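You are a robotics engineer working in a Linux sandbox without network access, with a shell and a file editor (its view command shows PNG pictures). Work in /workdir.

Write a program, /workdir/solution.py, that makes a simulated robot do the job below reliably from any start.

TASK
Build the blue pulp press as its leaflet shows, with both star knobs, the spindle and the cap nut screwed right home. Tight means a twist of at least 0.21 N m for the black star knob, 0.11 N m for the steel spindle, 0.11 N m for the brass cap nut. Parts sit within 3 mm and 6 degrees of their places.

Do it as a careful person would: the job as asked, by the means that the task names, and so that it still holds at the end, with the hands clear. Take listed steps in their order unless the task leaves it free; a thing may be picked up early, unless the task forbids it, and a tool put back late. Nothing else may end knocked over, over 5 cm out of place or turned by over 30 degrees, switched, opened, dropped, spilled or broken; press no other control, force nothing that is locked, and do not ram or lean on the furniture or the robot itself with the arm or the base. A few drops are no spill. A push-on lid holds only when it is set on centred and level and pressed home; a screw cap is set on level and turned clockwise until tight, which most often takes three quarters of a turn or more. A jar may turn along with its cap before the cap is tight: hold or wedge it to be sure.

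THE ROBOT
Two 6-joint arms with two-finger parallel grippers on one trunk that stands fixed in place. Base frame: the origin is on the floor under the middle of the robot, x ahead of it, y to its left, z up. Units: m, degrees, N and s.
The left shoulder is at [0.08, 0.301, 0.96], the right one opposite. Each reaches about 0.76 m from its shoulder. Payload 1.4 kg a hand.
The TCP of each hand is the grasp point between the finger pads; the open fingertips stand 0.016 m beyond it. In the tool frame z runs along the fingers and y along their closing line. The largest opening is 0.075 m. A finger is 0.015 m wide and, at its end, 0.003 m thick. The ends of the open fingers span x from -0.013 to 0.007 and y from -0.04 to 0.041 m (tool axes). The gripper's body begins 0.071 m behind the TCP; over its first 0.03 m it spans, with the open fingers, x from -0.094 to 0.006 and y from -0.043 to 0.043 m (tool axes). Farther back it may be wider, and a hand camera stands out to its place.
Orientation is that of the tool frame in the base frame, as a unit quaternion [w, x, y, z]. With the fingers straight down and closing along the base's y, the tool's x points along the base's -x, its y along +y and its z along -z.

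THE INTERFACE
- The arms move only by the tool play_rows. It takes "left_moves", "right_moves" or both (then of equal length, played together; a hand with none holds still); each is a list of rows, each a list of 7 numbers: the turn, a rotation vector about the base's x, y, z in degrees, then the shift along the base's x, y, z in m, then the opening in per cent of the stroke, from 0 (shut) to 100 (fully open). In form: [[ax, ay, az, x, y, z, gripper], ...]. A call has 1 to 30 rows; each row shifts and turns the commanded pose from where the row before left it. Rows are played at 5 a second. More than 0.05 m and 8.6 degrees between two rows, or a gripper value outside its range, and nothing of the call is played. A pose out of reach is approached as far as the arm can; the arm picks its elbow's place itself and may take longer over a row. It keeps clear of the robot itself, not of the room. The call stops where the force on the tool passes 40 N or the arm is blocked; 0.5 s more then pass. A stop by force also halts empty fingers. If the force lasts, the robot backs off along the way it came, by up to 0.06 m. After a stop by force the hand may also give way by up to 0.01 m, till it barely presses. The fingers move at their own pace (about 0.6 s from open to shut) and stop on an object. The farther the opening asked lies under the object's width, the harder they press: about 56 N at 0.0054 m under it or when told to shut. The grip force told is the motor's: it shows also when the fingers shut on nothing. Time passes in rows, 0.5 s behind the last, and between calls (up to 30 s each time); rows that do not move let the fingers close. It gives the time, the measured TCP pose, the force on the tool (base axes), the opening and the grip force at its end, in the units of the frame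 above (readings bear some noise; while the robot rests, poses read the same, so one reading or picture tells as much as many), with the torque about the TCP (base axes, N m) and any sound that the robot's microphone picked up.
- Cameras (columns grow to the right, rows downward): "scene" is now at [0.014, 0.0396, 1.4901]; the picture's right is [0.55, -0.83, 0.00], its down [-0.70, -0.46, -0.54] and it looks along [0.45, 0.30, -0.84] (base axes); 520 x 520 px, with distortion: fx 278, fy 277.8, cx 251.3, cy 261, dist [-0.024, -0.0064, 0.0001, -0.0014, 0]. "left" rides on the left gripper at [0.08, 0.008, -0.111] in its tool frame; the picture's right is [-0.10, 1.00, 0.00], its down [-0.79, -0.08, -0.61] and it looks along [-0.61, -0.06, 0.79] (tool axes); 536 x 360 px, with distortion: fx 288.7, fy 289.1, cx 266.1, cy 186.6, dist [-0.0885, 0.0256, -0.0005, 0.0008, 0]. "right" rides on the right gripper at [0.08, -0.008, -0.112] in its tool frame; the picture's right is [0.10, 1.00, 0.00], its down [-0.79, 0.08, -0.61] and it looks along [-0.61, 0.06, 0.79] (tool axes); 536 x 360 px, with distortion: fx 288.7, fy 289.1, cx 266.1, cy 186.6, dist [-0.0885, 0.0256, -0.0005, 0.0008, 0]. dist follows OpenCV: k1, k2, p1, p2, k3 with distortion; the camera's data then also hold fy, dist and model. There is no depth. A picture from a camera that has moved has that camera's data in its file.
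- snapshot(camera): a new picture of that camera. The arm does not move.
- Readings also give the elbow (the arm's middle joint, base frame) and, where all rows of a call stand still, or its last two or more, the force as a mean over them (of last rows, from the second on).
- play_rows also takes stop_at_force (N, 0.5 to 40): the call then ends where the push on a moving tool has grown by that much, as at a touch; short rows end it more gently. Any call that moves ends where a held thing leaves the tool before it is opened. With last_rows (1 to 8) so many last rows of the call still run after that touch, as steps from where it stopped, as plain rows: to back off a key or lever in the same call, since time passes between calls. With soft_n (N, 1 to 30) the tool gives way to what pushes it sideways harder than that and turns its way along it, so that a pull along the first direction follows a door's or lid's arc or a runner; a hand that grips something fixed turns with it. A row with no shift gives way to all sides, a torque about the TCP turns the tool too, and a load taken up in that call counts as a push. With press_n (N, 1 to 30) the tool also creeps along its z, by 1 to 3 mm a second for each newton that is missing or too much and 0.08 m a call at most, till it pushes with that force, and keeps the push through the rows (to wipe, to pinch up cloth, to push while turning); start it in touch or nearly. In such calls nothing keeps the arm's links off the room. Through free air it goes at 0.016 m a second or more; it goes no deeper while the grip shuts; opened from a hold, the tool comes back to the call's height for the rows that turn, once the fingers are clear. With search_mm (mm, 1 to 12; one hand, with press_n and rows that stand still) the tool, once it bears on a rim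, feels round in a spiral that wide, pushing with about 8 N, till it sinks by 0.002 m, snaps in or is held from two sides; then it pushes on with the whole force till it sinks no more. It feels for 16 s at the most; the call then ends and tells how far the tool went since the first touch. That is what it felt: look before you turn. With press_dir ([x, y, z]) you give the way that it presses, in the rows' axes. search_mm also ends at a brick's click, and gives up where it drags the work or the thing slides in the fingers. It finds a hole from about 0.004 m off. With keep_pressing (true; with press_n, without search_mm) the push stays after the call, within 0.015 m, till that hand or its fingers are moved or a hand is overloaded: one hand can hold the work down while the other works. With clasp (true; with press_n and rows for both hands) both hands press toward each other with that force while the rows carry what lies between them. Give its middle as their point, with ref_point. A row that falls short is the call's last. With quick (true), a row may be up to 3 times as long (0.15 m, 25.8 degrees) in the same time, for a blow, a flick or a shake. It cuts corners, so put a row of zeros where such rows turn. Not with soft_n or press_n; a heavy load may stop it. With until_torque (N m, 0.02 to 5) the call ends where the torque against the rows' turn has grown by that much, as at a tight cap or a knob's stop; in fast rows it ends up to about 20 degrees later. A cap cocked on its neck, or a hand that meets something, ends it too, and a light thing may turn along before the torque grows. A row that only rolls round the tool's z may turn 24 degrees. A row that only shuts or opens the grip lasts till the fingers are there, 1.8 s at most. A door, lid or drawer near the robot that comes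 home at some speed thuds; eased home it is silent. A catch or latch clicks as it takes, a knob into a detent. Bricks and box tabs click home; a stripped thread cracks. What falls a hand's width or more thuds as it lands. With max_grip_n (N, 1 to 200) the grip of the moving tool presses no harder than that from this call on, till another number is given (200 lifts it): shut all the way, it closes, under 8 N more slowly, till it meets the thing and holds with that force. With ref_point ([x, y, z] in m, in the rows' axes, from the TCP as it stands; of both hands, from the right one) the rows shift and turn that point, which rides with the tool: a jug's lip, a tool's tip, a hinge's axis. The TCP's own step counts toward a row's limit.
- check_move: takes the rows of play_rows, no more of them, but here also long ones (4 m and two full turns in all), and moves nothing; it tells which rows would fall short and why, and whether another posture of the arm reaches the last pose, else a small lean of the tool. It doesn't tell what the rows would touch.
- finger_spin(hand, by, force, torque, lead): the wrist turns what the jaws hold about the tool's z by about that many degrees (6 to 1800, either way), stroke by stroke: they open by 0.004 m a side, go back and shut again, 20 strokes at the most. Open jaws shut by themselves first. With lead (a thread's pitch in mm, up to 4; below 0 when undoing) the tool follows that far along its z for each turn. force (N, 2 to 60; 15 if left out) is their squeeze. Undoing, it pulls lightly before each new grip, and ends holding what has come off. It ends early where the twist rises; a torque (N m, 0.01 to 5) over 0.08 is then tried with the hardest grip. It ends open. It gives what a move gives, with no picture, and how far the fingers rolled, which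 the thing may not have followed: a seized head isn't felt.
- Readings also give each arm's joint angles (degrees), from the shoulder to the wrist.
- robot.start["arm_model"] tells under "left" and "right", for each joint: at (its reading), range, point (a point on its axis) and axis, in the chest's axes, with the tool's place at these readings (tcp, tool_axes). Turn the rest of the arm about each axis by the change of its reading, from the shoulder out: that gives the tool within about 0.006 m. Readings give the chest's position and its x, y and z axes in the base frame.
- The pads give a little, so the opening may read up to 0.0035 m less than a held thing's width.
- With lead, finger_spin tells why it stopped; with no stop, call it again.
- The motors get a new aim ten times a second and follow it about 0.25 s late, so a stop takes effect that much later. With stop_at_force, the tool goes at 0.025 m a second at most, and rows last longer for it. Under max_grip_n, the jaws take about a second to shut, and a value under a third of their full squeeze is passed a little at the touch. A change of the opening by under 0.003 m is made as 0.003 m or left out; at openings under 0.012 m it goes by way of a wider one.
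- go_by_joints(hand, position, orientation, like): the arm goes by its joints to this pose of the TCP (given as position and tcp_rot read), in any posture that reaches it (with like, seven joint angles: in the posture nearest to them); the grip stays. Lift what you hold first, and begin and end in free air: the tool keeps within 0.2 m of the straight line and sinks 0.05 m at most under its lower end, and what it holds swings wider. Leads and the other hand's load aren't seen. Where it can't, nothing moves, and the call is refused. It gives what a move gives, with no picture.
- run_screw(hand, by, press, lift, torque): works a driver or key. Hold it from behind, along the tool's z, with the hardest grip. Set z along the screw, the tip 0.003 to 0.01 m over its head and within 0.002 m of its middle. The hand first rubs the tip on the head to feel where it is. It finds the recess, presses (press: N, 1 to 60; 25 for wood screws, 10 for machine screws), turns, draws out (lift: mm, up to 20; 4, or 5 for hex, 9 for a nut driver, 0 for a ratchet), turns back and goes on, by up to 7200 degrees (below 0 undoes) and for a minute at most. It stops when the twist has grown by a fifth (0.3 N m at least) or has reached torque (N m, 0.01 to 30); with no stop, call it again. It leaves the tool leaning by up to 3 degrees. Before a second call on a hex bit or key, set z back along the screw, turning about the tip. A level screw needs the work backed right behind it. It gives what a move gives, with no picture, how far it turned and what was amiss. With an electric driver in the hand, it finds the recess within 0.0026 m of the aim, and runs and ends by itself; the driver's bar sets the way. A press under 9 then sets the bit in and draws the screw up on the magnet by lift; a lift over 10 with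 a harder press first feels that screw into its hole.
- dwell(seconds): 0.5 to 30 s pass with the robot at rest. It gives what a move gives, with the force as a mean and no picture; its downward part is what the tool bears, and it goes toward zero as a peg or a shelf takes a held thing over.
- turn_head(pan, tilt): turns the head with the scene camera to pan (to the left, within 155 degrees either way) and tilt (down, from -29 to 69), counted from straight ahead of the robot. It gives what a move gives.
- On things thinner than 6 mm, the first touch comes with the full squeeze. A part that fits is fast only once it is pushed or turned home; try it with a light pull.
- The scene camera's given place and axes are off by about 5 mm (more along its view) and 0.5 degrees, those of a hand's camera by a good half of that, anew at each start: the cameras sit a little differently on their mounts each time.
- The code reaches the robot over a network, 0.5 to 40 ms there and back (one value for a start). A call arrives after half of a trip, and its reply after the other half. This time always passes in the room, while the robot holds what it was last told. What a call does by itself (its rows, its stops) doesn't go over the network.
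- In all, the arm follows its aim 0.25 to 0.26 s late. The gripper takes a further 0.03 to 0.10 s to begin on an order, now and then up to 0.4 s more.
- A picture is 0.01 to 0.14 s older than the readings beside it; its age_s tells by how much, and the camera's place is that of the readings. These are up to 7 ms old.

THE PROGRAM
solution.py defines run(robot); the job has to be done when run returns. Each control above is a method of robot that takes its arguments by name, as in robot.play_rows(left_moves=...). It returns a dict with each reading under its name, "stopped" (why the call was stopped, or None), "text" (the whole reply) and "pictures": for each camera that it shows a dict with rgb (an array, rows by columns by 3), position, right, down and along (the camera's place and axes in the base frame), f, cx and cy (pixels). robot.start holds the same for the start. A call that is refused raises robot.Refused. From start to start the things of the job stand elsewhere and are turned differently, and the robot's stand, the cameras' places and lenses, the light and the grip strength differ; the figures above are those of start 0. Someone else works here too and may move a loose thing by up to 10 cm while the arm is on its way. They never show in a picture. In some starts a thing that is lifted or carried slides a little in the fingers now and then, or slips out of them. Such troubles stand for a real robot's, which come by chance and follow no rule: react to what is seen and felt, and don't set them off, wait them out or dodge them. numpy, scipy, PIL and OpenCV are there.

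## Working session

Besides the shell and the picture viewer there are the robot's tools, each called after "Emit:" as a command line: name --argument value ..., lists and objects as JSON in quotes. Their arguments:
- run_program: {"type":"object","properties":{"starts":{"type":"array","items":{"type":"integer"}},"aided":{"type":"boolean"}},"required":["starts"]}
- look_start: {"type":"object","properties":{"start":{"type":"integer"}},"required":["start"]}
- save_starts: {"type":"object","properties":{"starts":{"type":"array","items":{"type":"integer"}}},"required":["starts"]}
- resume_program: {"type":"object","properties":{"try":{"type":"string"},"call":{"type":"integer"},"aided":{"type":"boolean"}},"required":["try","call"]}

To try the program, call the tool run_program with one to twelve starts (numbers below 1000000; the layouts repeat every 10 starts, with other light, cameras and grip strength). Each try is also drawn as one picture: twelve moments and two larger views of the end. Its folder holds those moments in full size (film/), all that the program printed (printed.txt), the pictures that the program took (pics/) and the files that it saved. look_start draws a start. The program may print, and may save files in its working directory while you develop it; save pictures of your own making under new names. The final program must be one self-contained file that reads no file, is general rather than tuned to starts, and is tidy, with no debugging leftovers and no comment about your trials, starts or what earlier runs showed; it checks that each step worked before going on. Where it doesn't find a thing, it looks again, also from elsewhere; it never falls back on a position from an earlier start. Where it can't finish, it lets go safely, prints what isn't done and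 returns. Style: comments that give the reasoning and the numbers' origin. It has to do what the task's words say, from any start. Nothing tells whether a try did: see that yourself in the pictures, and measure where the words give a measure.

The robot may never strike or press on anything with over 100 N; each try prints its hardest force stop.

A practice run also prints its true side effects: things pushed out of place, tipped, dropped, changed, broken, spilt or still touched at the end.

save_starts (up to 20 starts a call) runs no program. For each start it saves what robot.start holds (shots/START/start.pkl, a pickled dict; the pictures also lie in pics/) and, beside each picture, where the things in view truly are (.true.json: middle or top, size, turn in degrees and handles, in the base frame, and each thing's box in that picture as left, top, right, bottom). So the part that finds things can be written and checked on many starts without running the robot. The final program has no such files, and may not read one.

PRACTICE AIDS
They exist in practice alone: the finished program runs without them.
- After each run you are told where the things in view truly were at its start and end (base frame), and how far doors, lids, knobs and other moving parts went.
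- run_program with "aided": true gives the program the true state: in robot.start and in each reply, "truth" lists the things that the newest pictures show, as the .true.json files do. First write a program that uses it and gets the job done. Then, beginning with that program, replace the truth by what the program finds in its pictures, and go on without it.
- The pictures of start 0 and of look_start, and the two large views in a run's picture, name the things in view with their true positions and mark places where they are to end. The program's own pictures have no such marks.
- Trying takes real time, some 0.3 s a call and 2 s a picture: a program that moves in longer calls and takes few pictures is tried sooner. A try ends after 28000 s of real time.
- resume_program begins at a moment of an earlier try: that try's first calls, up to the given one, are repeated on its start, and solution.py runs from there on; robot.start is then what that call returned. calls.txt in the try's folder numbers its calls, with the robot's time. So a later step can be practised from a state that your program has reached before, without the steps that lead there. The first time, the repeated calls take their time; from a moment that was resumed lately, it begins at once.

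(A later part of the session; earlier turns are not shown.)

```bash
cd /workdir; cat src/75_planning.py src/85_screwing.py
```

```text
# -------------------------------------------------------------------- choosing the grasps
# The press stands too far off for fingers that point straight down. So the hand is tilted
# about its closing line: the pads stay upright, and a part stays as level as it was taken.

PINCH = np.array([0, 0, 8 * MM])    # where the pads hold a part, in the tool's frame
TIP = shift(z=0.016)                # the fingers' ends
FOOT = np.array([0, 0, 10 * MM])    # where a pillar meets a part that it is to draw along
SHAFT = 9.8 * MM                    # of the spindle, between its collar and its tip
SPINS = np.arange(0.0, 360, 7.5)


class Grasp(NamedTuple):
    unspun: np.ndarray      # the tool's pose in the part's frame
    width: float
    worth: float = 1        # less for those that are only a makeshift

    def tool(self, spin):
        return turn("z", spin) @ self.unspun

    def gape(self, spare):
        return min(self.width + (spare / 2 if self.width == SHAFT else spare), WIDEST)


@functools.cache
def grasps(name):
    """All ways to hold a part, and a table over them and the spins about the part's axis
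    of how good they are: 0 where the hand would meet the part short of its pads."""
    part, pinch = PARTS[name], shift(*-PINCH)
    tilted = turn("y", -np.arange(-180, 180, 5)) @ DOWN
    found = [Grasp(at(z=part.pinch) @ T @ pinch, part.width * MM) for T in tilted]
    if name in TUMBLES:
        # Once it has fallen over, the table may leave room for the very fingertips only.
        found += [Grasp(at(z=part.pinch - 5) @ T @ at(z=-12), part.width * MM, 0.4) for T in tilted]
    if name == "spindle":
        # Where it lies across the reach, the fingertips take its collar by the two faces.
        found += [Grasp(at(16, z=44) @ turn("y", -90) @ turn("z", roll) @ pinch, 15.5 * MM, 0.9)
                  for roll in (90, -90)]
        # Its shaft may be within reach where the collar is not.
        found += [Grasp(at(z=66.5) @ turn("y", -tilt) @ DOWN @ at(z=-11), SHAFT, 0.5)
                  for tilt in range(-70, -15, 5)]
    good = np.zeros((len(found), len(SPINS)))
    for row, grasp in zip(good, found):
        balls = np.r_[finger_balls(grasp.width + 4 * MM), body_balls(1)[3]]
        P = carried(grasp.tool(SPINS), balls[:, :3]).reshape(-1, 3)
        row[:] = grasp.worth * (SHAPES[name].distance(P).reshape(len(SPINS), -1) > balls[:, 3]).all(1)
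    return found, good


class Carry(NamedTuple):
    """One pick and place: the spins are about the part's axis, at its start and its goal."""
    thing: Thing
    arm: Arm
    grasp: Grasp
    spin: float
    spin_there: float
    origin: np.ndarray      # where the part is taken from
    stop: np.ndarray        # a resting place on the way, or None for the part's seat


class Pull(NamedTuple):
    """A stroke that draws a part nearer, with the shut fingertips or with a pillar's foot."""
    arm: Arm
    hoe: Carry              # the pillar's, or None
    start: np.ndarray       # poses of the hook, counted from the part's origin
    end: np.ndarray


class Planner(Survey):

    setbacks = 0        # with each one the choice gets more random, so as not to repeat it

    def ease(self, arm, tools, opening, rise, thing):
        """How comfortably an arm reaches tool poses, and those up to `rise` above them: 0 where
        it can't, and 1 with supple joints and 8 mm round the hand."""
        Q = arm.joints(np.array([tools, raised(tools, rise / 2), raised(tools, rise), shift(z=rise) @ tools]))
        ease = supple(arm, Q).min(0).clip(0, 1)
        for q in Q:
            if ease.any():
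                room = self.clearance(arm, q[ease > 0], finger_balls(opening), [thing], alone=True)
                ease[ease > 0] = np.minimum(ease[ease > 0], np.clip((room - MM) / (7 * MM), 0, 1))
        return ease

    def holds(self, thing, T, rise=0.05, spare=0.018):
        """The ease of a part's grasps at the pose T: a table over arms, grasps and spins."""
        found, good = grasps(thing.name)
        tools = T @ np.array([grasp.tool(SPINS) for grasp in found])
        # A tilt of 25 degrees reaches well and leaves the camera a good view; tilted backwards,
        # it looks straight down and can't tell heights. Pads that lean by over 30 degrees can't
        # get round a lying part, but for a shaft that has room under it.
        good = good * (1 - (155 - lean(tools)) ** 2 / 8000) * (lean(tools) > 105)
        good *= 1 + 0.5 * np.minimum(tools[..., 2, 0], 0)
        good *= np.abs(tools[..., 2, 1]) < [[0.8 * (lean(T) > 45) if g.width == SHAFT else 0.5] for g in found]
        table = np.zeros((len(self.arms),) + good.shape)
        for ease, arm in zip(table, self.arms):
            for gape in {grasp.gape(spare) for grasp in found}:
                chosen = (good > 0) & np.array([[grasp.gape(spare) == gape] for grasp in found])
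                ease[chosen] = good[chosen] * self.ease(arm, tools[chosen], gape, rise, thing)
        return table * self.dice.uniform(1 - min(0.25 * self.setbacks, 0.8), 1, table.shape[:2] + (1,))

    def resting_places(self, thing):
        """Poses in which a part could be put down for a new grasp: among the places where
        the parts first lay, the free one that is handiest for each arm, and for both."""
        P = self.bench
        room = np.min([apart(t, P + 5 * MM * UP) for t in self.things if t is not thing], 0)
        room -= thing.shape.radius
        away = np.array([norm((P - shoulder(arm.side))[:, :2]) for arm in self.arms])
        rests, places = [LYING if thing.name == "spindle" else np.eye(4)], []
        if lean(thing.T) > 30 and thing.name in TUMBLES:
            rests.append(resting(thing.name, TUMBLES[thing.name][0]))
        rests = [turn("z", yaw) @ rest for rest in rests
                 for yaw in range(0, 360, 30 if lean(rest) or PARTS[thing.name].turns else 360)]
        for distance in (*away, away.max(0)):
            merit = np.minimum(room, 0.07) - 0.5 * np.abs(distance - 0.35) - 9 * (room < 0.012)
            if merit.max() > -1:
                places += list(shift(*P[merit.argmax()]) @ rests)
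        return places

    def plan(self, thing, seat, begun=None, early=False):
        """The next carry towards a part's seat, or None if no hand gets at the part. It ends
        on the table if it's too `early` for the part, or if it was `begun` and went wrong."""
        part, found = PARTS[thing.name], grasps(thing.name)[0]
        period = len(SPINS) // part.turns if part.turns else 1

        def kept(table):
            # A part keeps its grasp through a carry, but for the spins that look alike.
            return neighbourly(table).reshape(-1, len(SPINS) // period, period)

        def link(a, b):
            return np.sqrt(a.max(1) * b.max(1))

        start = kept(self.holds(thing, thing.T, *headroom(thing, thing.parent)))
        goal, stop = kept(self.holds(thing, seat.T, *headroom(thing, True))), None
        direct = -1 if begun or early else link(start, goal).max()
        if begun:
            held = np.zeros((len(self.arms), len(found), len(SPINS)))
            held[self.arms.index(begun.arm), [g is begun.grasp for g in found], SPINS == begun.spin] = 1
            start = kept(held)
        if direct < 0.45 and start.any():
            places = self.resting_places(thing) + ([begun.origin] if begun else [])
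            tables = [kept(self.holds(thing, T)) for T in places]
            onward = [link(a, goal).max() for a in tables]
            onward = [max(onward[i], *[0.6 * min(link(a, b).max(), more) for b, more in zip(tables, onward)])
                      for i, a in enumerate(tables)]
            # A part that is in the hand has to be put down, even where nothing comes of it.
            merit = [0.6 * np.sqrt(link(start, a).max() * (more + 0.01 * bool(begun)))
                     for a, more in zip(tables, onward)]
            self.note("staging", direct, max(merit, default=0), max(onward, default=0))
            if max(merit, default=0) > direct:
                goal, stop = tables[np.argmax(merit)], places[np.argmax(merit)]
        merit = link(start, goal)
        if not merit.any() or (stop is None and direct < 0):
            return None
        row, column = np.unravel_index(merit.argmax(), merit.shape)
        spins = [SPINS[table[row, :, column].argmax() * period + column] for table in (start, goal)]
        self.note("plan", thing.name, merit.max(), row // len(found), row % len(found) * 5 - 180, *spins, stop is None)
        return Carry(thing, self.arms[row // len(found)], found[row % len(found)], *spins,
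                     begun.origin if begun else thing.T, stop)

    def plan_rake(self, thing):
        """The best pull for a part that lies too far off to be pinched, or None. Where the
        fingertips only just get behind it, a pillar in the fingers adds 50 mm to them."""
        arm = min(self.arms, key=lambda a: norm(shoulder(a.side) - thing.T[:3, 3]))
        hoes, best = [], (-np.inf, None)
        for pillar in self.named("pillar"):
            ease = neighbourly(self.holds(pillar, pillar.T)[self.arms.index(arm)])
            row, column = np.unravel_index(ease.argmax(), ease.shape)
            if ease.any() and pillar is not thing and not pillar.parent:
                grasp, spin = grasps("pillar")[0][row], SPINS[column]
                hoes.append((ease.max(), Carry(pillar, arm, grasp, spin, spin, pillar.T, pillar.T)))
        hoes = [None] + [hoe for _, hoe in sorted(hoes, key=lambda option: option[0])[-1:]]
        for (worth, draw), hoe, side in itertools.product(self.draws(thing, arm), hoes, (-1, 1)):
            worth -= 0.1 * bool(hoe)
            if worth + 0.7 > best[0]:
                margin, pull = self.pull(thing, arm, hoe, draw, side)
                if margin > 0 and worth + min(margin, 0.7) > best[0]:
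                    best = worth + min(margin, 0.7), pull
        return best[1]

    def draws(self, thing, arm):
        """Ways in which a part could be drawn over the table, the worthiest first. Each is as
        long as it takes to make the part easy to pinch, if nothing is in the way so far."""
        heading, found = bearing(thing.T[:3, 3] - shoulder(arm.side)), []
        skin, others = carried(thing.T, thing.shape.skin), [t for t in self.things if t is not thing]
        for aside in range(-60, 61, 20):
            ways = -np.outer(np.arange(0.02, 0.091, 0.01), turn("z", heading + aside)[:3, 0])
            free = [all(apart(t, skin + way).min() > 0 for t in others) for way in ways]
            ways = ways[np.cumprod(free) > 0][1:]
            if len(ways):
                # The hook's first 10 mm go through the air.
                eased = [self.holds(thing, shift(*way - 0.01 * unit(way)) @ thing.T).max() for way in ways]
                worth = 2 * np.minimum(eased, 0.4) - 3 * norm(ways) - abs(aside) / 300
                found.append((worth.max(), ways[worth.argmax()]))
        return sorted(found, key=lambda option: -option[0])

    def pull(self, thing, arm, hoe, draw, side):
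        """The best pull along `draw` and the worst of its margins: 0 where it just works, and 1
        with ease. The hand is rolled to one `side`, so that its body stays off the table."""
        centre, spared = spot_under(thing, self.table), [hoe.thing] if hoe else []
        outward = bearing(centre - shoulder(arm.side))
        near = [t for t in self.things
                if t not in spared and apart(t, centre + 5 * MM * UP) < thing.shape.radius + 0.09]
        hook, girth, (tips, shanks) = TIP, 0, np.split(finger_balls(0), [30])
        if hoe:
            held = inverse(hoe.grasp.tool(hoe.spin))
            hook, girth = shift(*carried(held, FOOT)), hoe.grasp.width / 2
            tips = np.concatenate([Tube.ring(girth - 2 * MM, z * MM)[0][::2] for z in (2, 7, 13, 20, 28)])
            tips, shanks = np.c_[carried(held, tips), np.full(len(tips), 2 * MM)], finger_balls(2 * girth)
        P, r = tips[:, :3], tips[:, 3]

        def stages(X, more=0):
            """Tool poses over the start, and at the start, middle and end. The hook is aimed
            `up` mm over the table, which stops it if that is less than 0."""
            yaw, tilt, roll, along, across, up = X.T
            T = shift(*centre) @ turn("z", bearing(-draw)) @ at(along, across)
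            T[:, :3, :3] = (turn("z", outward + yaw) @ turn("y", -tilt) @ DOWN @ turn("z", roll))[:, :3, :3]
            # The hand ends steeper than it began, so that the wrist stays where it is.
            twist = np.r_[-220 * np.cross(UP, draw), draw]
            T = np.array([nudged(T, share * twist) for share in (0, 0, 0.5, 1)]) @ inverse(hook)
            lowest = (carried(T, P)[..., 2] - r).min(-1)
            T[..., 2, 3] += self.table + np.maximum(up + more, 0) * MM - lowest
            T[0, :, 2, 3] += top(thing) - self.table + 0.012
            return T

        def merit(X):
            T = stages(X)
            Q, B = arm.joints(T), carried(T[1], P)
            spare = np.min([apart(t, B + rise * MM * UP) - r for t in near for rise in (5, 11)], (0, 2))
            B = carried(stages(X, 3)[1], P)     # the hand may be this much too high
            # A hook that slopes over a rim meets it later, and draws it along all the same.
            bite = np.max([r - apart(thing, B + ahead * MM * unit(draw)) for ahead in (8, 13, 18)], 0)
            touch = (B[np.arange(len(B)), bite.argmax(1)] - centre) / MM
            room = np.min([self.clearance(arm, q, shanks, spared + [thing], True) for q in Q], 0)
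            # The push goes through the part's middle, and so low that nothing topples.
            margins = np.minimum([
                1.3 * supple(arm, Q).min(0), (room / MM - 7) / 8, (spare / MM - 1) / 5,
                (bite.max(1) / MM - 2) / 3, 1.5 - np.abs(np.cross(touch, unit(draw))[:, 2]) / 4,
                (19 - touch[:, 2]) / 5], 1)
            self.margins = margins
            return margins.min(0) + 0.1 * margins.mean(0) - 0.1

        # Random pulls first; then the best are varied, by less and less.
        reach, wide = (thing.shape.radius + girth) / MM + 8, girth / MM + 10
        low, high = np.array([[-50, 25, 57 * side - 58, -reach, -wide, -3],
                              [50, 80, 57 * side + 58, reach, wide, 9]])
        X = self.dice.uniform(low, high, (12000, 6))
        T = stages(X)[:2]
        ends = carried(T[1], hook[:3, 3])
        X = X[(arm.leeway(arm.joints(T)).min(0) > 0) & (apart(thing, ends) > girth + 2 * MM)
              & (apart(thing, ends + 13 * MM * unit(draw)) < girth + 2 * MM)][:600]
        if len(X) == 0:
            return 0, None
        for scatter in np.geomspace(0.07, 0.01, 14):
            best = X[np.argsort(-merit(X))[:25]]
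            varied = self.dice.normal(self.dice.choice(best, 200), scatter * (high - low))
            X = np.r_[best, varied.clip(low, high)]
        path = shift(*-thing.T[:3, 3]) @ at(z=2 * min(X[0, 5], 0)) @ stages(X[:1])[1::2, 0]
        self.note("rake", bool(hoe), merit(X[:1])[0], (draw * 1e3).round().tolist(), X[0].round().tolist(), self.margins.T.round(2))
        return merit(X[:1])[0], Pull(arm, hoe, *(path @ hook))

    def plan_strokes(self, thing, seat):
        """The arm, the grasp and the run of spins that turn a part best. A long stroke saves
        regrips, but its ends must not be awkward."""
        table = self.holds(thing, seat.T, PARTS[thing.name].thread * MM + 0.03, 0.012)
        worst, best = table, (0,)
        for n in range(1, 19):
            worst = np.minimum(worst, np.roll(table, n, -1))
            merit = np.minimum(worst, 0.7) * n / (n + 4) + 0.05 * worst
            if merit.max() > best[0]:
                best = (merit.max(), n, *np.unravel_index(merit.argmax(), merit.shape))
        if not best[0]:
            raise Mishap(f"no hand can turn the {thing.name}")
        _, n, side, row, first = best
        self.note("strokes", thing.name, best[0], side, row * 5 - 180, SPINS[first], n * 7.5)
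        return self.arms[side], grasps(thing.name)[0][row], SPINS[first] - SPINS[:n + 1]


def supple(arm, Q):
    """0 where a joint is at the end of its use, and 1 with 15 degrees to each limit. The elbow
    gets more: near full stretch it opens by a degree for each mm that the goal is off."""
    return np.minimum((arm.leeway(Q) - 2) / 13, (Q[..., 2] - arm.offset[2] - CROOK - 12) / 24)


def headroom(thing, guided):
    """How far a part must be lifted to come free, and how much wider than it the fingers open."""
    return (PARTS[thing.name].entry * MM + 0.03, 0.008) if guided else (0.05, 0.018)


def raised(tool, rise):
    """A tool pose moved up along the plane of its pads."""
    up = UP - tool[..., 2:3, 1] * tool[..., :3, 1]
    return pose(tool[..., :3, :3], tool[..., :3, 3] + rise * up / up[..., 2:])


def apart(thing, P):
    """The distances of points from a thing."""
    return thing.shape.distance(carried(inverse(thing.T), P.reshape(-1, 3))).reshape(P.shape[:-1])


def top(thing):
    return carried(thing.T, thing.shape.skin)[:, 2].max()


def neighbourly(ease):
    """Prefers the middle of a range of good spins."""
    return np.where(ease > 0, 0.6 * ease + 0.4 * np.mean(
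        [np.roll(ease, k, -1) for k in range(-4, 5)], 0), 0)


# ------------------------------------------------------------------------------ screwing
# The tilted hand swings round the part's axis, lets go, swings back and grips again.

LIGHT_GRIP, FIRM_GRIP = 15, 45      # N; the first slips at about 0.2 N m and so can't strip a thread
DOWNWARD = np.array([0, 0, 0, 0, 0, -2.0])      # N, to let a thread catch
WRIST_FRICTION = 0.2    # N m: the most that the twist reads while a part turns freely
WIND_UP = 0.045         # N m for each degree that the aim runs ahead of a part that is stuck


class Screwing(Handling):

    def screw(self, thing, seat):
        """Runs a part down in quick, light strokes. Within the pictures' error of its seat,
        or where it stops sinking, it is turned step by step with a firm grip till it's tight."""
        part = PARTS[thing.name]
        pitch, limit = part.pitch * MM, WRIST_FRICTION + 2 * part.tight
        arm, grasp, spins = self.plan_strokes(thing, seat)
        self.surround(arm, thing, grasp, spins[0] - spin_of(thing, seat.T), 0.014)

        def path(spins, pitch=0):
            axis = pose(seat.T[:3, :3], thing.T[:3, 3])
            return arm.joints(axis @ shift(z=pitch * (spins - spins[0]) / 360) @ grasp.tool(spins))

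        def spin():
            middle = spins.mean()
            return middle + bearing((inverse(seat.T) @ arm.hand.T @ inverse(grasp.tool(middle)))[:3, 0])

        bias, turned, unseen, seen = np.zeros(6), 0, 0, height(thing, seat)
        stalled = resisted = False
        while True:
            if turned > 360 * (part.thread / part.pitch + 4):
                raise Mishap(f"the {thing.name} turns and turns")
            to_go = 360 * (height(thing, seat) - 0.4 * MM) / pitch
            firm = stalled or to_go < 30
            arm.grip(0, FIRM_GRIP if firm else LIGHT_GRIP)
            if abs(arm.opening - part.width * MM) > 5 * MM:
                raise Mishap(f"the fingers missed the {thing.name}")
            start = aim = spin()
            try:
                if not firm:
                    end = max(spins[-1], start - to_go)
                    arm.move(path(np.linspace(start, end, len(spins)), pitch), 1.2, False, 2, DOWNWARD)
                while firm and aim > spins[-1] and (arm.twist < limit or aim == start):
                    aim -= np.clip((limit + 0.05 - max(arm.twist, 0)) / WIND_UP, 2, 4 if resisted else 8)
                    arm.play(arm.aims_along(path(np.array([start, aim]), pitch)[1:], DOWNWARD), 2)
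                    self.note("step", start - aim, start - spin(), arm.twist)
                # Tight is what a fresh grip turns no farther than the pads give.
                resisted = arm.twist > (limit if firm else WRIST_FRICTION)
                tight = firm and resisted and start - spin() < 20
            except Halted:
                resisted, tight = True, False       # the part has forced the fingers off it
            angle = start - spin()
            self.note("stroke", firm, resisted, angle, arm.twist, arm.opening, height(thing, seat))
            drop = min(pitch * angle / 360, max(height(thing, seat), 0))
            thing.T = thing.T @ shift(z=-drop) @ turn("z", -angle)
            turned, unseen = turned + max(angle, 30), unseen + max(angle, 30)
            if firm or resisted:
                arm.relax()
            arm.grip(grasp.gape(0.014))
            if not tight:
                Q = path(np.linspace(spin(), spins[0], len(spins)))
                arm.move(Q + np.outer(np.linspace(0, 1, len(Q)), bias), 1.2, False, 1)
                bias += 0.5 * (Q[-1] - arm.q).clip(-1, 1)
            stalled = firm or resisted
            if resisted or unseen > 300:
                arm.play([], 2)
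                thing.T = upright(thing, seat, height(thing, seat))
                self.eye_on(arm, thing, 1)
                self.note("high", gap(seat.T, thing.T))
                sunk, seen = seen - height(thing, seat), height(thing, seat)
                stalled = resisted or (seen < 2 * MM and sunk < 0.4 * pitch * unseen / 360)
                unseen = 0
            if tight:
                break
            ready = arm.pose(path(spins[:1])[0])
            if norm(gap(arm.hand.T, ready)[3:]) > CAUGHT:
                raise Mishap("the fingers have caught on the press")
            if np.abs(gap(arm.hand.T, ready) / FAIR).max() > 2.2:
                arm.trim(ready, FAIR * [1, 1, 2, 1.6, 1.6, 0.6], PINCH, 4)
        arm.rise(top(thing) - carried(arm.hand.T, PINCH)[2] + 0.035)
        self.check_seat([arm], thing, seat, 0)
```

```bash
cd /workdir; cat src/60_room.py src/50_arm.py
```

```text
# ------------------------------------------------------------ finding a way through the room

LOWEST_FLOOR = -4 * MM      # the table's height is known better than any thing's place
ROOMY = 0.025       # clearance on the way: at speed the hand strays by a good centimetre
PARKED = np.array([0, -35, 100, 80, 90, 0.0])   # folded over the shoulder, out of all views


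class Room:
    """What stands where, and how the arms get about between it."""

    def __init__(self, robot):
        self.robot = robot
        self.arms = [Arm(robot, name) for name in SIDES]
        self.head = Frame(camera_pose(robot.start["pictures"]["scene"]))
        self.things, self.clutter, self.fences = [], None, []
        self.missing = set()        # things that are not where they are thought to be
        self.bench = None           # points where there is sure to be table
        self.table = 0.74           # a usual table; the first pictures measure it
        self.floor = ROD_TOP * MM   # till it is surveyed, things this high may stand anywhere
        self.dice = np.random.default_rng(0)

    def note(self, *what):
        pass

    def other(self, arm):
        return self.arms[arm is self.arms[0]]

    def look(self, arm=None):
        """A picture from an arm's hand, or else from the head."""
        name = arm.name if arm else "scene"
        picture = self.robot.snapshot(camera=name)["pictures"][name]
        return View(picture, Frame(arm.mount, arm.hand) if arm else self.head,
                    *self.in_the_way(arm))

    def in_the_way(self, looking):
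        hands, balls = [TRUNK], [np.zeros((0, 4))]
        for arm in self.arms:
            hands.append(Thing("hand", hand_shape(arm.opening), np.eye(4), arm.hand))
            if arm is not looking:
                centres, radii = arm.balls(arm.q)
                balls.append(np.c_[centres, radii + 3 * MM])
        return hands, np.concatenate(balls)

    def clearance(self, *args, **options):
        return self.rooms(*args, **options).min((1, 2))

    def rooms(self, arm, Q, riders, ignore=(), alone=False):
        """At each of the joint angles Q, the room of each of the arm's balls, up to ROOMY:
        over the floor, and to all else."""
        centres, radii = arm.balls(Q, riders)
        P, r = centres.reshape(-1, 3), np.tile(radii, len(Q))
        over_floor, room = np.minimum(P[:, 2] - self.table - r - [[self.floor], [LOWEST_FLOOR]], ROOMY)
        for thing in self.things + [TRUNK]:
            if thing is not arm.held and thing not in ignore:
                T, shape = thing.T, thing.shape
                near = norm(P - carried(T, shape.centre)) < shape.radius + r + room
                if near.any():
                    room[near] = np.minimum(
                        room[near], shape.distance(carried(inverse(T), P[near])) - r[near])
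        for outward, bottles, wall in self.fences:
            out = P @ outward + r
            over = P[:, 2] - r - self.table - 0.1
            room = np.minimum(room, np.minimum(wall - out, np.maximum(bottles - out, over)))
        if self.clutter:
            low = P[:, 2] - r < self.clutter.maxes[2] + ROOMY
            room[low] = np.minimum(room[low], self.clutter.query(
                P[low], distance_upper_bound=0.08)[0] - r[low] - 5 * MM)
        if not alone:
            # 20 mm more for the other arm, or the robot would take avoiding action itself.
            other = self.other(arm)
            C, R = other.balls(other.q, finger_balls(other.opening)[::3])
            near = (np.abs(P - P.clip(C.min(0), C.max(0))).max(1) < r + 0.09)
            room[near] = np.minimum(room[near], (cdist(P[near], C) - R).min(1) - r[near] - 0.02)
        return np.stack([over_floor, room], 1).reshape(len(Q), len(radii), 2)

    def route(self, arm, goal, roomy):
        """Corners of a clear path to the joint angles `goal`, or None. Detours are drawn at
        random, upwards and towards the shoulder only: no picture vouches for the far side."""
        riders, ends = arm.riders(), np.array([arm.q, goal])
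        tips = arm.pose(ends)[:, :3, 3]
        # Near an end in a tight spot, the room has only to grow with the distance. But nothing
        # may come closer than 3 mm that is not so close already.
        tight = self.rooms(arm, ends, riders)
        tight = np.minimum(tight, np.maximum(tight.min(1, keepdims=True), 6 * MM)) - 3 * MM

        def clear(Q):
            growth = 12 * roomy * np.maximum(cdist(arm.pose(Q)[:, :3, 3], tips) - 0.03, 0)
            need = np.minimum((tight + growth[..., None, None]).min(1), roomy - MM)
            return (self.rooms(arm, Q, riders) >= need).all((1, 2))

        def passable(a, b):
            n = 3 + int(np.abs(b - a) @ [0.5, 0.5, 0.4, 0.25, 0.2, 0.15] / 0.7)
            Q = np.linspace(a, b, n)
            return clear(Q[2::5]).all() and clear(Q).all()

        def shortest(Q):
            Q = np.r_[ends, Q]
            length, checked = cdist(*[Q * [1, 1, 0.8, 0.5, 0.4, 0.3]] * 2) + 3, set()
            while (before := dijkstra(length, indices=0, return_predecessors=True)[1])[1] >= 0:
                nodes = [1]
                while nodes[0] != 0:
                    nodes.insert(0, before[nodes[0]])
                for a, b in zip(nodes, nodes[1:]):
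                    if (a, b) not in checked and not passable(Q[a], Q[b]):
                        length[a, b] = length[b, a] = np.inf
                        break
                    checked.add((a, b))
                else:
                    return list(Q[nodes[1:]])
            return None

        if tight[1].min() < -5 * MM:
            return None
        if passable(*ends):
            return [goal]
        n = 400
        T = arm.pose(ends[0] + self.dice.uniform(-0.6, 1.6, (n, 1)).clip(0, 1) * (ends[1] - ends[0]))
        swing = turn("z", bearing(T[:, :3, 3] - shoulder(arm.side)))[:, :3, :3]
        step = self.dice.uniform([-1, -0.4, -0.1], [0.1, 0.4, 1], (n, 3))
        step *= self.dice.uniform(0.03, 0.3, (n, 1))
        T[:, :3, 3] += (swing @ step[..., None])[..., 0]
        over_ends = shift(z=np.array([0.03, 0.06, 0.1, 0.14, 0.18]))[:, None] @ arm.pose(ends)
        Q = arm.joints(np.r_[over_ends.reshape(-1, 4, 4), T])
        Q = Q[arm.leeway(Q) > 4]
        Q = Q[clear(Q)]
        if arm.held and len(Q):
            # A part may slip at any time, so detours over the table come first.
            spots = carried(arm.pose(Q) @ arm.held.local, arm.held.shape.centre)[:, :2]
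            Q = Q[np.argsort(cdist(spots, self.bench[:, :2]).min(1) > 0.015, kind="stable")]
        folded = [PARKED + [q[0], 0, 0, 0, 0, 0] for q in ends]
        return shortest(Q[:24]) or shortest(np.r_[Q[:60], folded])

    def travel(self, arm, goal, insist=True):
        """Goes to the joint angles `goal`, the slower the less room there is. Tells whether
        there was a way."""
        arm.stand = arm.usual_stand
        arm.renew()
        corners = arm.leeway(goal) > 0 and self.route(arm, goal, ROOMY)
        if not corners and insist and self.park(self.other(arm)):
            corners = self.route(arm, goal, ROOMY)
        if not corners and (insist or goal is PARKED):
            corners = arm.leeway(goal) > -2 and self.route(arm, goal, ROOMY / 2)
        if not corners and insist:
            raise Mishap(f"no clear way for the {arm.name} arm")
        if corners and arm.asked and not arm.held:
            arm.rebase()
        for corner in corners or ():
            Q = np.linspace(arm.q, corner, 13)[1:]
            pace = np.clip(self.clearance(arm, Q, arm.riders()) / ROOMY, 0.3, 0.7 if arm.held else 1)
            last = corner is corners[-1] and goal is not PARKED
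            arm.move(Q, pace, free=last, rest=3 * last)
        return bool(corners)

    def park(self, arm):
        """Folds an arm away; tells whether it moved."""
        return np.abs(arm.q - PARKED).max() > 5 and self.travel(arm, PARKED, insist=False)

    def draw_back(self, rise=0.04):
        """Lifts any hand that is close to something."""
        for arm in self.arms:
            if self.clearance(arm, arm.q[None], arm.riders())[0] < ROOMY - MM:
                arm.rise(rise)

    def vantages(self, arm, target, near, far, n=12000):
        """Random clear joint angles from which the hand's camera faces a point, with the
        cameras' poses. The point lies above the fingertips in the picture, or between them."""
        draw = lambda low, high: self.dice.uniform(low, high, n)
        heading = bearing(target - shoulder(arm.side)) + draw(-80, 80)
        T = (turn("z", heading) @ turn("y", -draw(-20, 65)) @ turn("x", draw(-15, 15)) @ DOWN)
        up = draw(-0.1, 0.45)
        ray = unit(np.c_[draw(-1, 1) * np.where(up > 0.25, 0.35, 0.08), -up, np.ones(n)])
        T[:, :3, 3] = target - (T @ arm.mount @ shift(*(ray.T * draw(near, far))))[:, :3, 3]
        Q = arm.joints(T)
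        Q = Q[(arm.leeway(Q) > 6) & (Q[:, 1] > PARKED[1] - 10)][:1000]
        Q = Q[self.clearance(arm, Q, arm.riders()) >= ROOMY - MM][:400]
        return Q, arm.pose(Q) @ arm.mount

    def share_in_view(self, arm, cameras, P):
        """For each pose of a hand's camera, the share of the points that it would show past
        its own fingers. The picture spans 40 degrees to each side and 30 upwards."""
        C = carried(inverse(cameras), P).reshape(-1, 3)
        shown = (np.abs(C[:, :2]) < C[:, 2:] * [0.85, 0.58]).all(1)
        shown[shown] = ~hand_shape(arm.opening).hides(carried(arm.mount, C[shown]), arm.mount[:3, 3])
        return shown.reshape(len(cameras), len(P)).mean(1)


# ----------------------------------------------------------------------- moving an arm

class Mishap(Exception):
    """A step went wrong in a way that a fresh attempt may put right."""


class Halted(Mishap):
    """The robot has ended a move early."""


class Lost(Mishap):
    """A thing has to be looked for before the next attempt."""

    def __init__(self, thing, why):
        super().__init__(why)
        self.thing = thing


class Arm:
    """One arm, driven joint by joint.

    The robot follows rows of tool poses, but its errors belong to the joints: each reads a
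    fixed angle wrong (`offset`) and trails its aim by its friction, and the whole arm sits a
    little askew on the trunk (`stand`). So all motion is planned in true joint angles, and
    the aim leads each moving joint by the lag that it will have.
    """

    PLAY = np.array([0.18, 0.06, 0, 0.03, 0.09, 0.07])      # a link trails its motor by this
    SCATTER = np.array([0.04, 0.1, 0.1, 0.35, 0.25, 0.2])   # of a joint's smallest moves

    def __init__(self, robot, name):
        self.robot, self.name, self.side = robot, name, SIDES[name]
        self.offset, self.held, self.gripped = np.zeros(6), None, 0
        self.stand = self.usual_stand = np.eye(4)
        self.learnt = np.zeros((2, 6))      # lag beyond the usual, going down and going up
        self.way, self.reading, self.trail = np.ones(6), 0, 0
        self.read(robot.start)
        self.aim, self.asked = self.reading, WIDEST
        self.mount = inverse(self.hand.T) @ camera_pose(robot.start["pictures"][name])

    def read(self, reply):
        w, x, y, z = reply[self.name + "_tcp_rot"]
        T = pose(Rotation.from_quat([x, y, z, w]).as_matrix(), reply[self.name + "_position"])
        before, self.reading = self.reading, joints_for(self.side, T)
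        self.trail = np.clip(self.trail + self.reading - before, -self.PLAY, self.PLAY)
        self.posture = reply[self.name + "_joint angles"]
        self.opening = max(reply[self.name + "_grip_width"], 0)
        self.twist = reply[self.name + "_moment"][2]    # against a clockwise turn, from above
        self.renew()

    def renew(self):
        """A new frame for the hand, so that earlier pictures keep theirs."""
        self.q = self.reading + self.offset - self.trail
        self.hand = Frame(self.pose(self.q))
        if self.held:
            self.held.parent = self.hand

    def believe(self):
        """Keeps, for the moves near here, what a picture has shown of the hand's pose."""
        self.stand = self.hand.T @ inverse(tool_pose(self.side, self.q))

    def pose(self, q):
        return self.stand @ tool_pose(self.side, q)

    def joints(self, T):
        return joints_for(self.side, inverse(self.stand) @ T)

    def balls(self, q, *riders):
        centres, radii = arm_balls(self.side, q, *riders)
        return carried(self.stand, centres), radii

    def leeway(self, q):
        return leeway(q - self.offset)

    def lead(self, q, way, push=np.zeros(6)):
        """Degrees by which the aim must lead joints that move `way` (1, -1, or 0 to rest in
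        the middle of their friction). The shoulder's friction grows with the reach. `push`
        is a twist and a force to bear on the work, besides the weight of what is held."""
        T = self.pose(q)
        reach = norm((T[:3, 3] - shoulder(self.side))[:2])
        friction = np.array([0.45, 0.3 + 2.4 * reach, 1.0, 0.8, 0.85, 0.8])
        if self.held:
            weight = np.array([0, 0, PARTS[self.held.name].weight])
            lever = carried(T @ self.held.local, self.held.shape.centre) - T[:3, 3]
            push = push + np.r_[np.cross(lever, weight), weight]
        effort = jacobian(self.side, q).T @ np.r_[push[:3], np.degrees(push[3:])] / STIFFNESS
        learnt = self.learnt.mean(0) + way * (self.learnt[1] - self.learnt[0]) / 2
        return way * (friction + self.PLAY) + learnt + effort

    def play(self, aims, rest=0, **options):
        """Sends aims (joint angles as read) as rows, split to stay within a row's limits."""
        grip, rows = 100 * self.asked / WIDEST, []
        aims = attainable(np.reshape(aims, (-1, 6)))
        poses = tool_pose(self.side, np.array([self.aim, *aims]))
        for step in gap(poses[:-1], poses[1:]) if len(aims) else ():
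            n = 1 + int(max(norm(step[:3]) / 8.55, norm(step[3:]) / 0.049))
            rows += [[*(step / n), grip]] * n
        rows += [[0] * 6 + [grip]] * rest
        calls = -(-len(rows) // 30)
        for i in range(calls):
            part = rows[i * len(rows) // calls:(i + 1) * len(rows) // calls]
            try:
                reply = self.robot.play_rows(**{self.name + "_moves": part}, **options)
            except self.robot.Refused as refusal:
                self.rebase()
                raise Halted(f"the {self.name} arm refused a move: {refusal}")
            self.read(reply)
            fell_short = len(aims) and "out of reach" in reply["text"]
            if reply["stopped"] or fell_short or "leant on" in reply["text"]:
                self.rebase()
                raise Halted(f"the {self.name} arm {reply['stopped'] or 'was hindered'}")
        if len(aims):
            self.aim = aims[-1]

    def rebase(self):
        """Rows count from the robot's own aim, which isn't known after a call that ended early,
        and drifts by some mm over many calls. A move by the joints, to where the arm is
        anyway, sets it anew."""
        self.aim = attainable(self.reading + self.lead(self.q, np.zeros(6)))
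        T = tool_pose(self.side, self.aim)
        x, y, z, w = Rotation.from_matrix(T[:3, :3]).as_quat()
        try:
            self.read(self.robot.go_by_joints(hand=self.name, position=T[:3, 3].tolist(),
                                              orientation=[w, x, y, z], like=list(self.posture)))
        except self.robot.Refused:
            self.aim = self.reading

    def aims_along(self, path, push=np.zeros(6)):
        """The aims for a path of true angles. Friction holds a joint best that has under 0.1
        degrees to go in all, if its aim leaves it in peace."""
        aims, reached, way = [], self.q, np.zeros(6)
        for q in path:
            moves = np.abs(q - reached) > np.where((q - reached) * way > 0, 0, 0.1)
            way = np.where(moves, np.sign(q - reached), way)
            reached = np.where(moves, q, reached)
            aims.append(np.where(way, reached - self.offset, self.reading)
                        + self.lead(q, way, push))
        self.way = way
        return aims

    def paced(self, corners, pace):
        """Rows through the corners that start and end gently. At a pace of 1 the fastest
        row takes the hand 35 mm or turns a joint 7 degrees."""
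        Q = np.array([self.q, *corners])
        steps = np.diff(Q, axis=0)
        travel = [norm(jacobian(self.side, q + d / 2)[3:] @ d) for q, d in zip(Q, steps)]
        cost = np.maximum(np.array(travel) / 0.035, np.abs(steps).max(1) / 7) / pace + 1e-6
        run = np.r_[0, np.cumsum(cost)]
        rows = np.arange(4 + int(run[-1])) + 0.5
        done = np.cumsum(np.minimum(np.minimum(rows / 3, rows[::-1] / 4), 1))
        return np.stack([np.interp(run[-1] * done / done[-1], run, q) for q in Q.T], 1)

    def move(self, corners, pace=1.0, free=True, rest=3, push=np.zeros(6)):
        """Moves through joint angles. In free air, what is left over teaches the lags."""
        path = self.paced(corners, pace)
        lately = path[-1] - (path[-5] if len(path) > 4 else self.q)
        self.play(self.aims_along(path, push), rest)
        if free:
            self.learn(path[-1], lately * self.way > 0.4, 0.5)

    def relax(self):
        """Puts the aims in the middle of the joints' friction, where nothing creeps."""
        self.play([self.reading + self.lead(self.q, np.zeros(6))])

    def learn(self, goal, joints, gain):
        miss = np.clip(goal - self.q, -1, 1) * joints
        self.learnt[(self.way > 0).astype(int), np.arange(6)] += gain * miss
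        self.learnt = self.learnt.clip(-1.5, 1.5)

    def trim(self, goal, slack, point=np.zeros(3), tries=12):
        """Nudges the tool's `point` to within `slack` (a twist) of its place at the pose
        `goal`. A joint sticks and then jumps, so only those move whose gain outweighs their
        scatter (which grows by a fifth of the step), and from rest they are first aimed a
        little short. Returns what is left, in units of the slack."""
        subsets = np.array(list(itertools.product((False, True), repeat=6)))
        way, short = np.zeros(6), np.zeros(6)
        for tried in range(tries + 1):
            here = self.hand.T @ shift(*point)
            miss = gap(here, goal @ shift(*point)) / slack
            if np.abs(miss).max() < 1 or tried == tries:
                break
            J = jacobian(self.side, self.q, here[:3, 3]) / slack[:, None]
            lever, Js = norm(J.T), J * subsets[:, None]
            Jt = np.swapaxes(Js, 1, 2)
            moves = np.linalg.solve(Jt @ Js + np.diag((0.2 * lever) ** 2), Jt @ miss[:, None])[..., 0]
            cost = (norm(moves @ J.T - miss) ** 2
                    + norm(lever * np.hypot(subsets * self.SCATTER, 0.2 * moves)) ** 2)
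            step = moves[1 + cost[1:].argmin()]
            going_on, way = np.sign(step) == way, np.sign(step)
            rested = self.reading + self.lead(self.q, 0.75 * way) + 0.7 * step
            creep = self.aim + way * np.maximum(0.8 * np.abs(step), 0.06 + short)
            before = self.q
            self.play([np.where(going_on & (way != 0), creep, rested)], 2)
            short = np.where((self.q - before) * way < 0.05, 0.08, 0)
        self.relax()
        return np.abs(miss).max()

    def sunk(self, q, depth, point):
        """The angles q with the shoulder moved so far that the tool's `point` is lower."""
        rate = jacobian(self.side, q, carried(self.pose(q), point))[5, 1]
        return q - [0, depth / rate, 0, 0, 0, 0]

    def sink(self, depth, point):
        """The last millimetres down are left to the shoulder, while friction holds the other
        joints: that way nothing jumps aside."""
        self.move([self.sunk(self.q, depth, point)], 0.05, free=False)

    def line(self, goal):
        """Joint angles along a straight line from here to a tool pose."""
        twist = gap(self.hand.T, goal)
        n = 2 + int(max(norm(twist[3:]) / 0.01, norm(twist[:3]) / 4))
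        return self.joints(nudged(self.hand.T, np.outer(np.linspace(0, 1, n)[1:], twist)))

    def rise(self, height, pace=0.3):
        """Straight up, as far as the joints allow."""
        path = self.line(shift(z=height) @ self.hand.T)
        path = path[np.cumprod(self.leeway(path) > -2) > 0]
        if len(path):
            self.move(path, pace, free=False)

    def grip(self, opening, force=200):
        self.asked = min(opening, WIDEST)
        self.play([], 1, max_grip_n=force)

    def riders(self, opening=None):
        """Balls for the fingers and for what they hold, in the tool's frame."""
        balls = finger_balls(self.opening if opening is None else opening)
        if self.held:
            skin = carried(self.held.local, self.held.shape.skin)
            balls = np.r_[balls, np.c_[skin, np.zeros(len(skin))]]
        return balls


def camera_pose(picture):
    axes = np.array([picture["right"], picture["down"], picture["along"]]).T
    return squared(pose(axes, picture["position"]))
```

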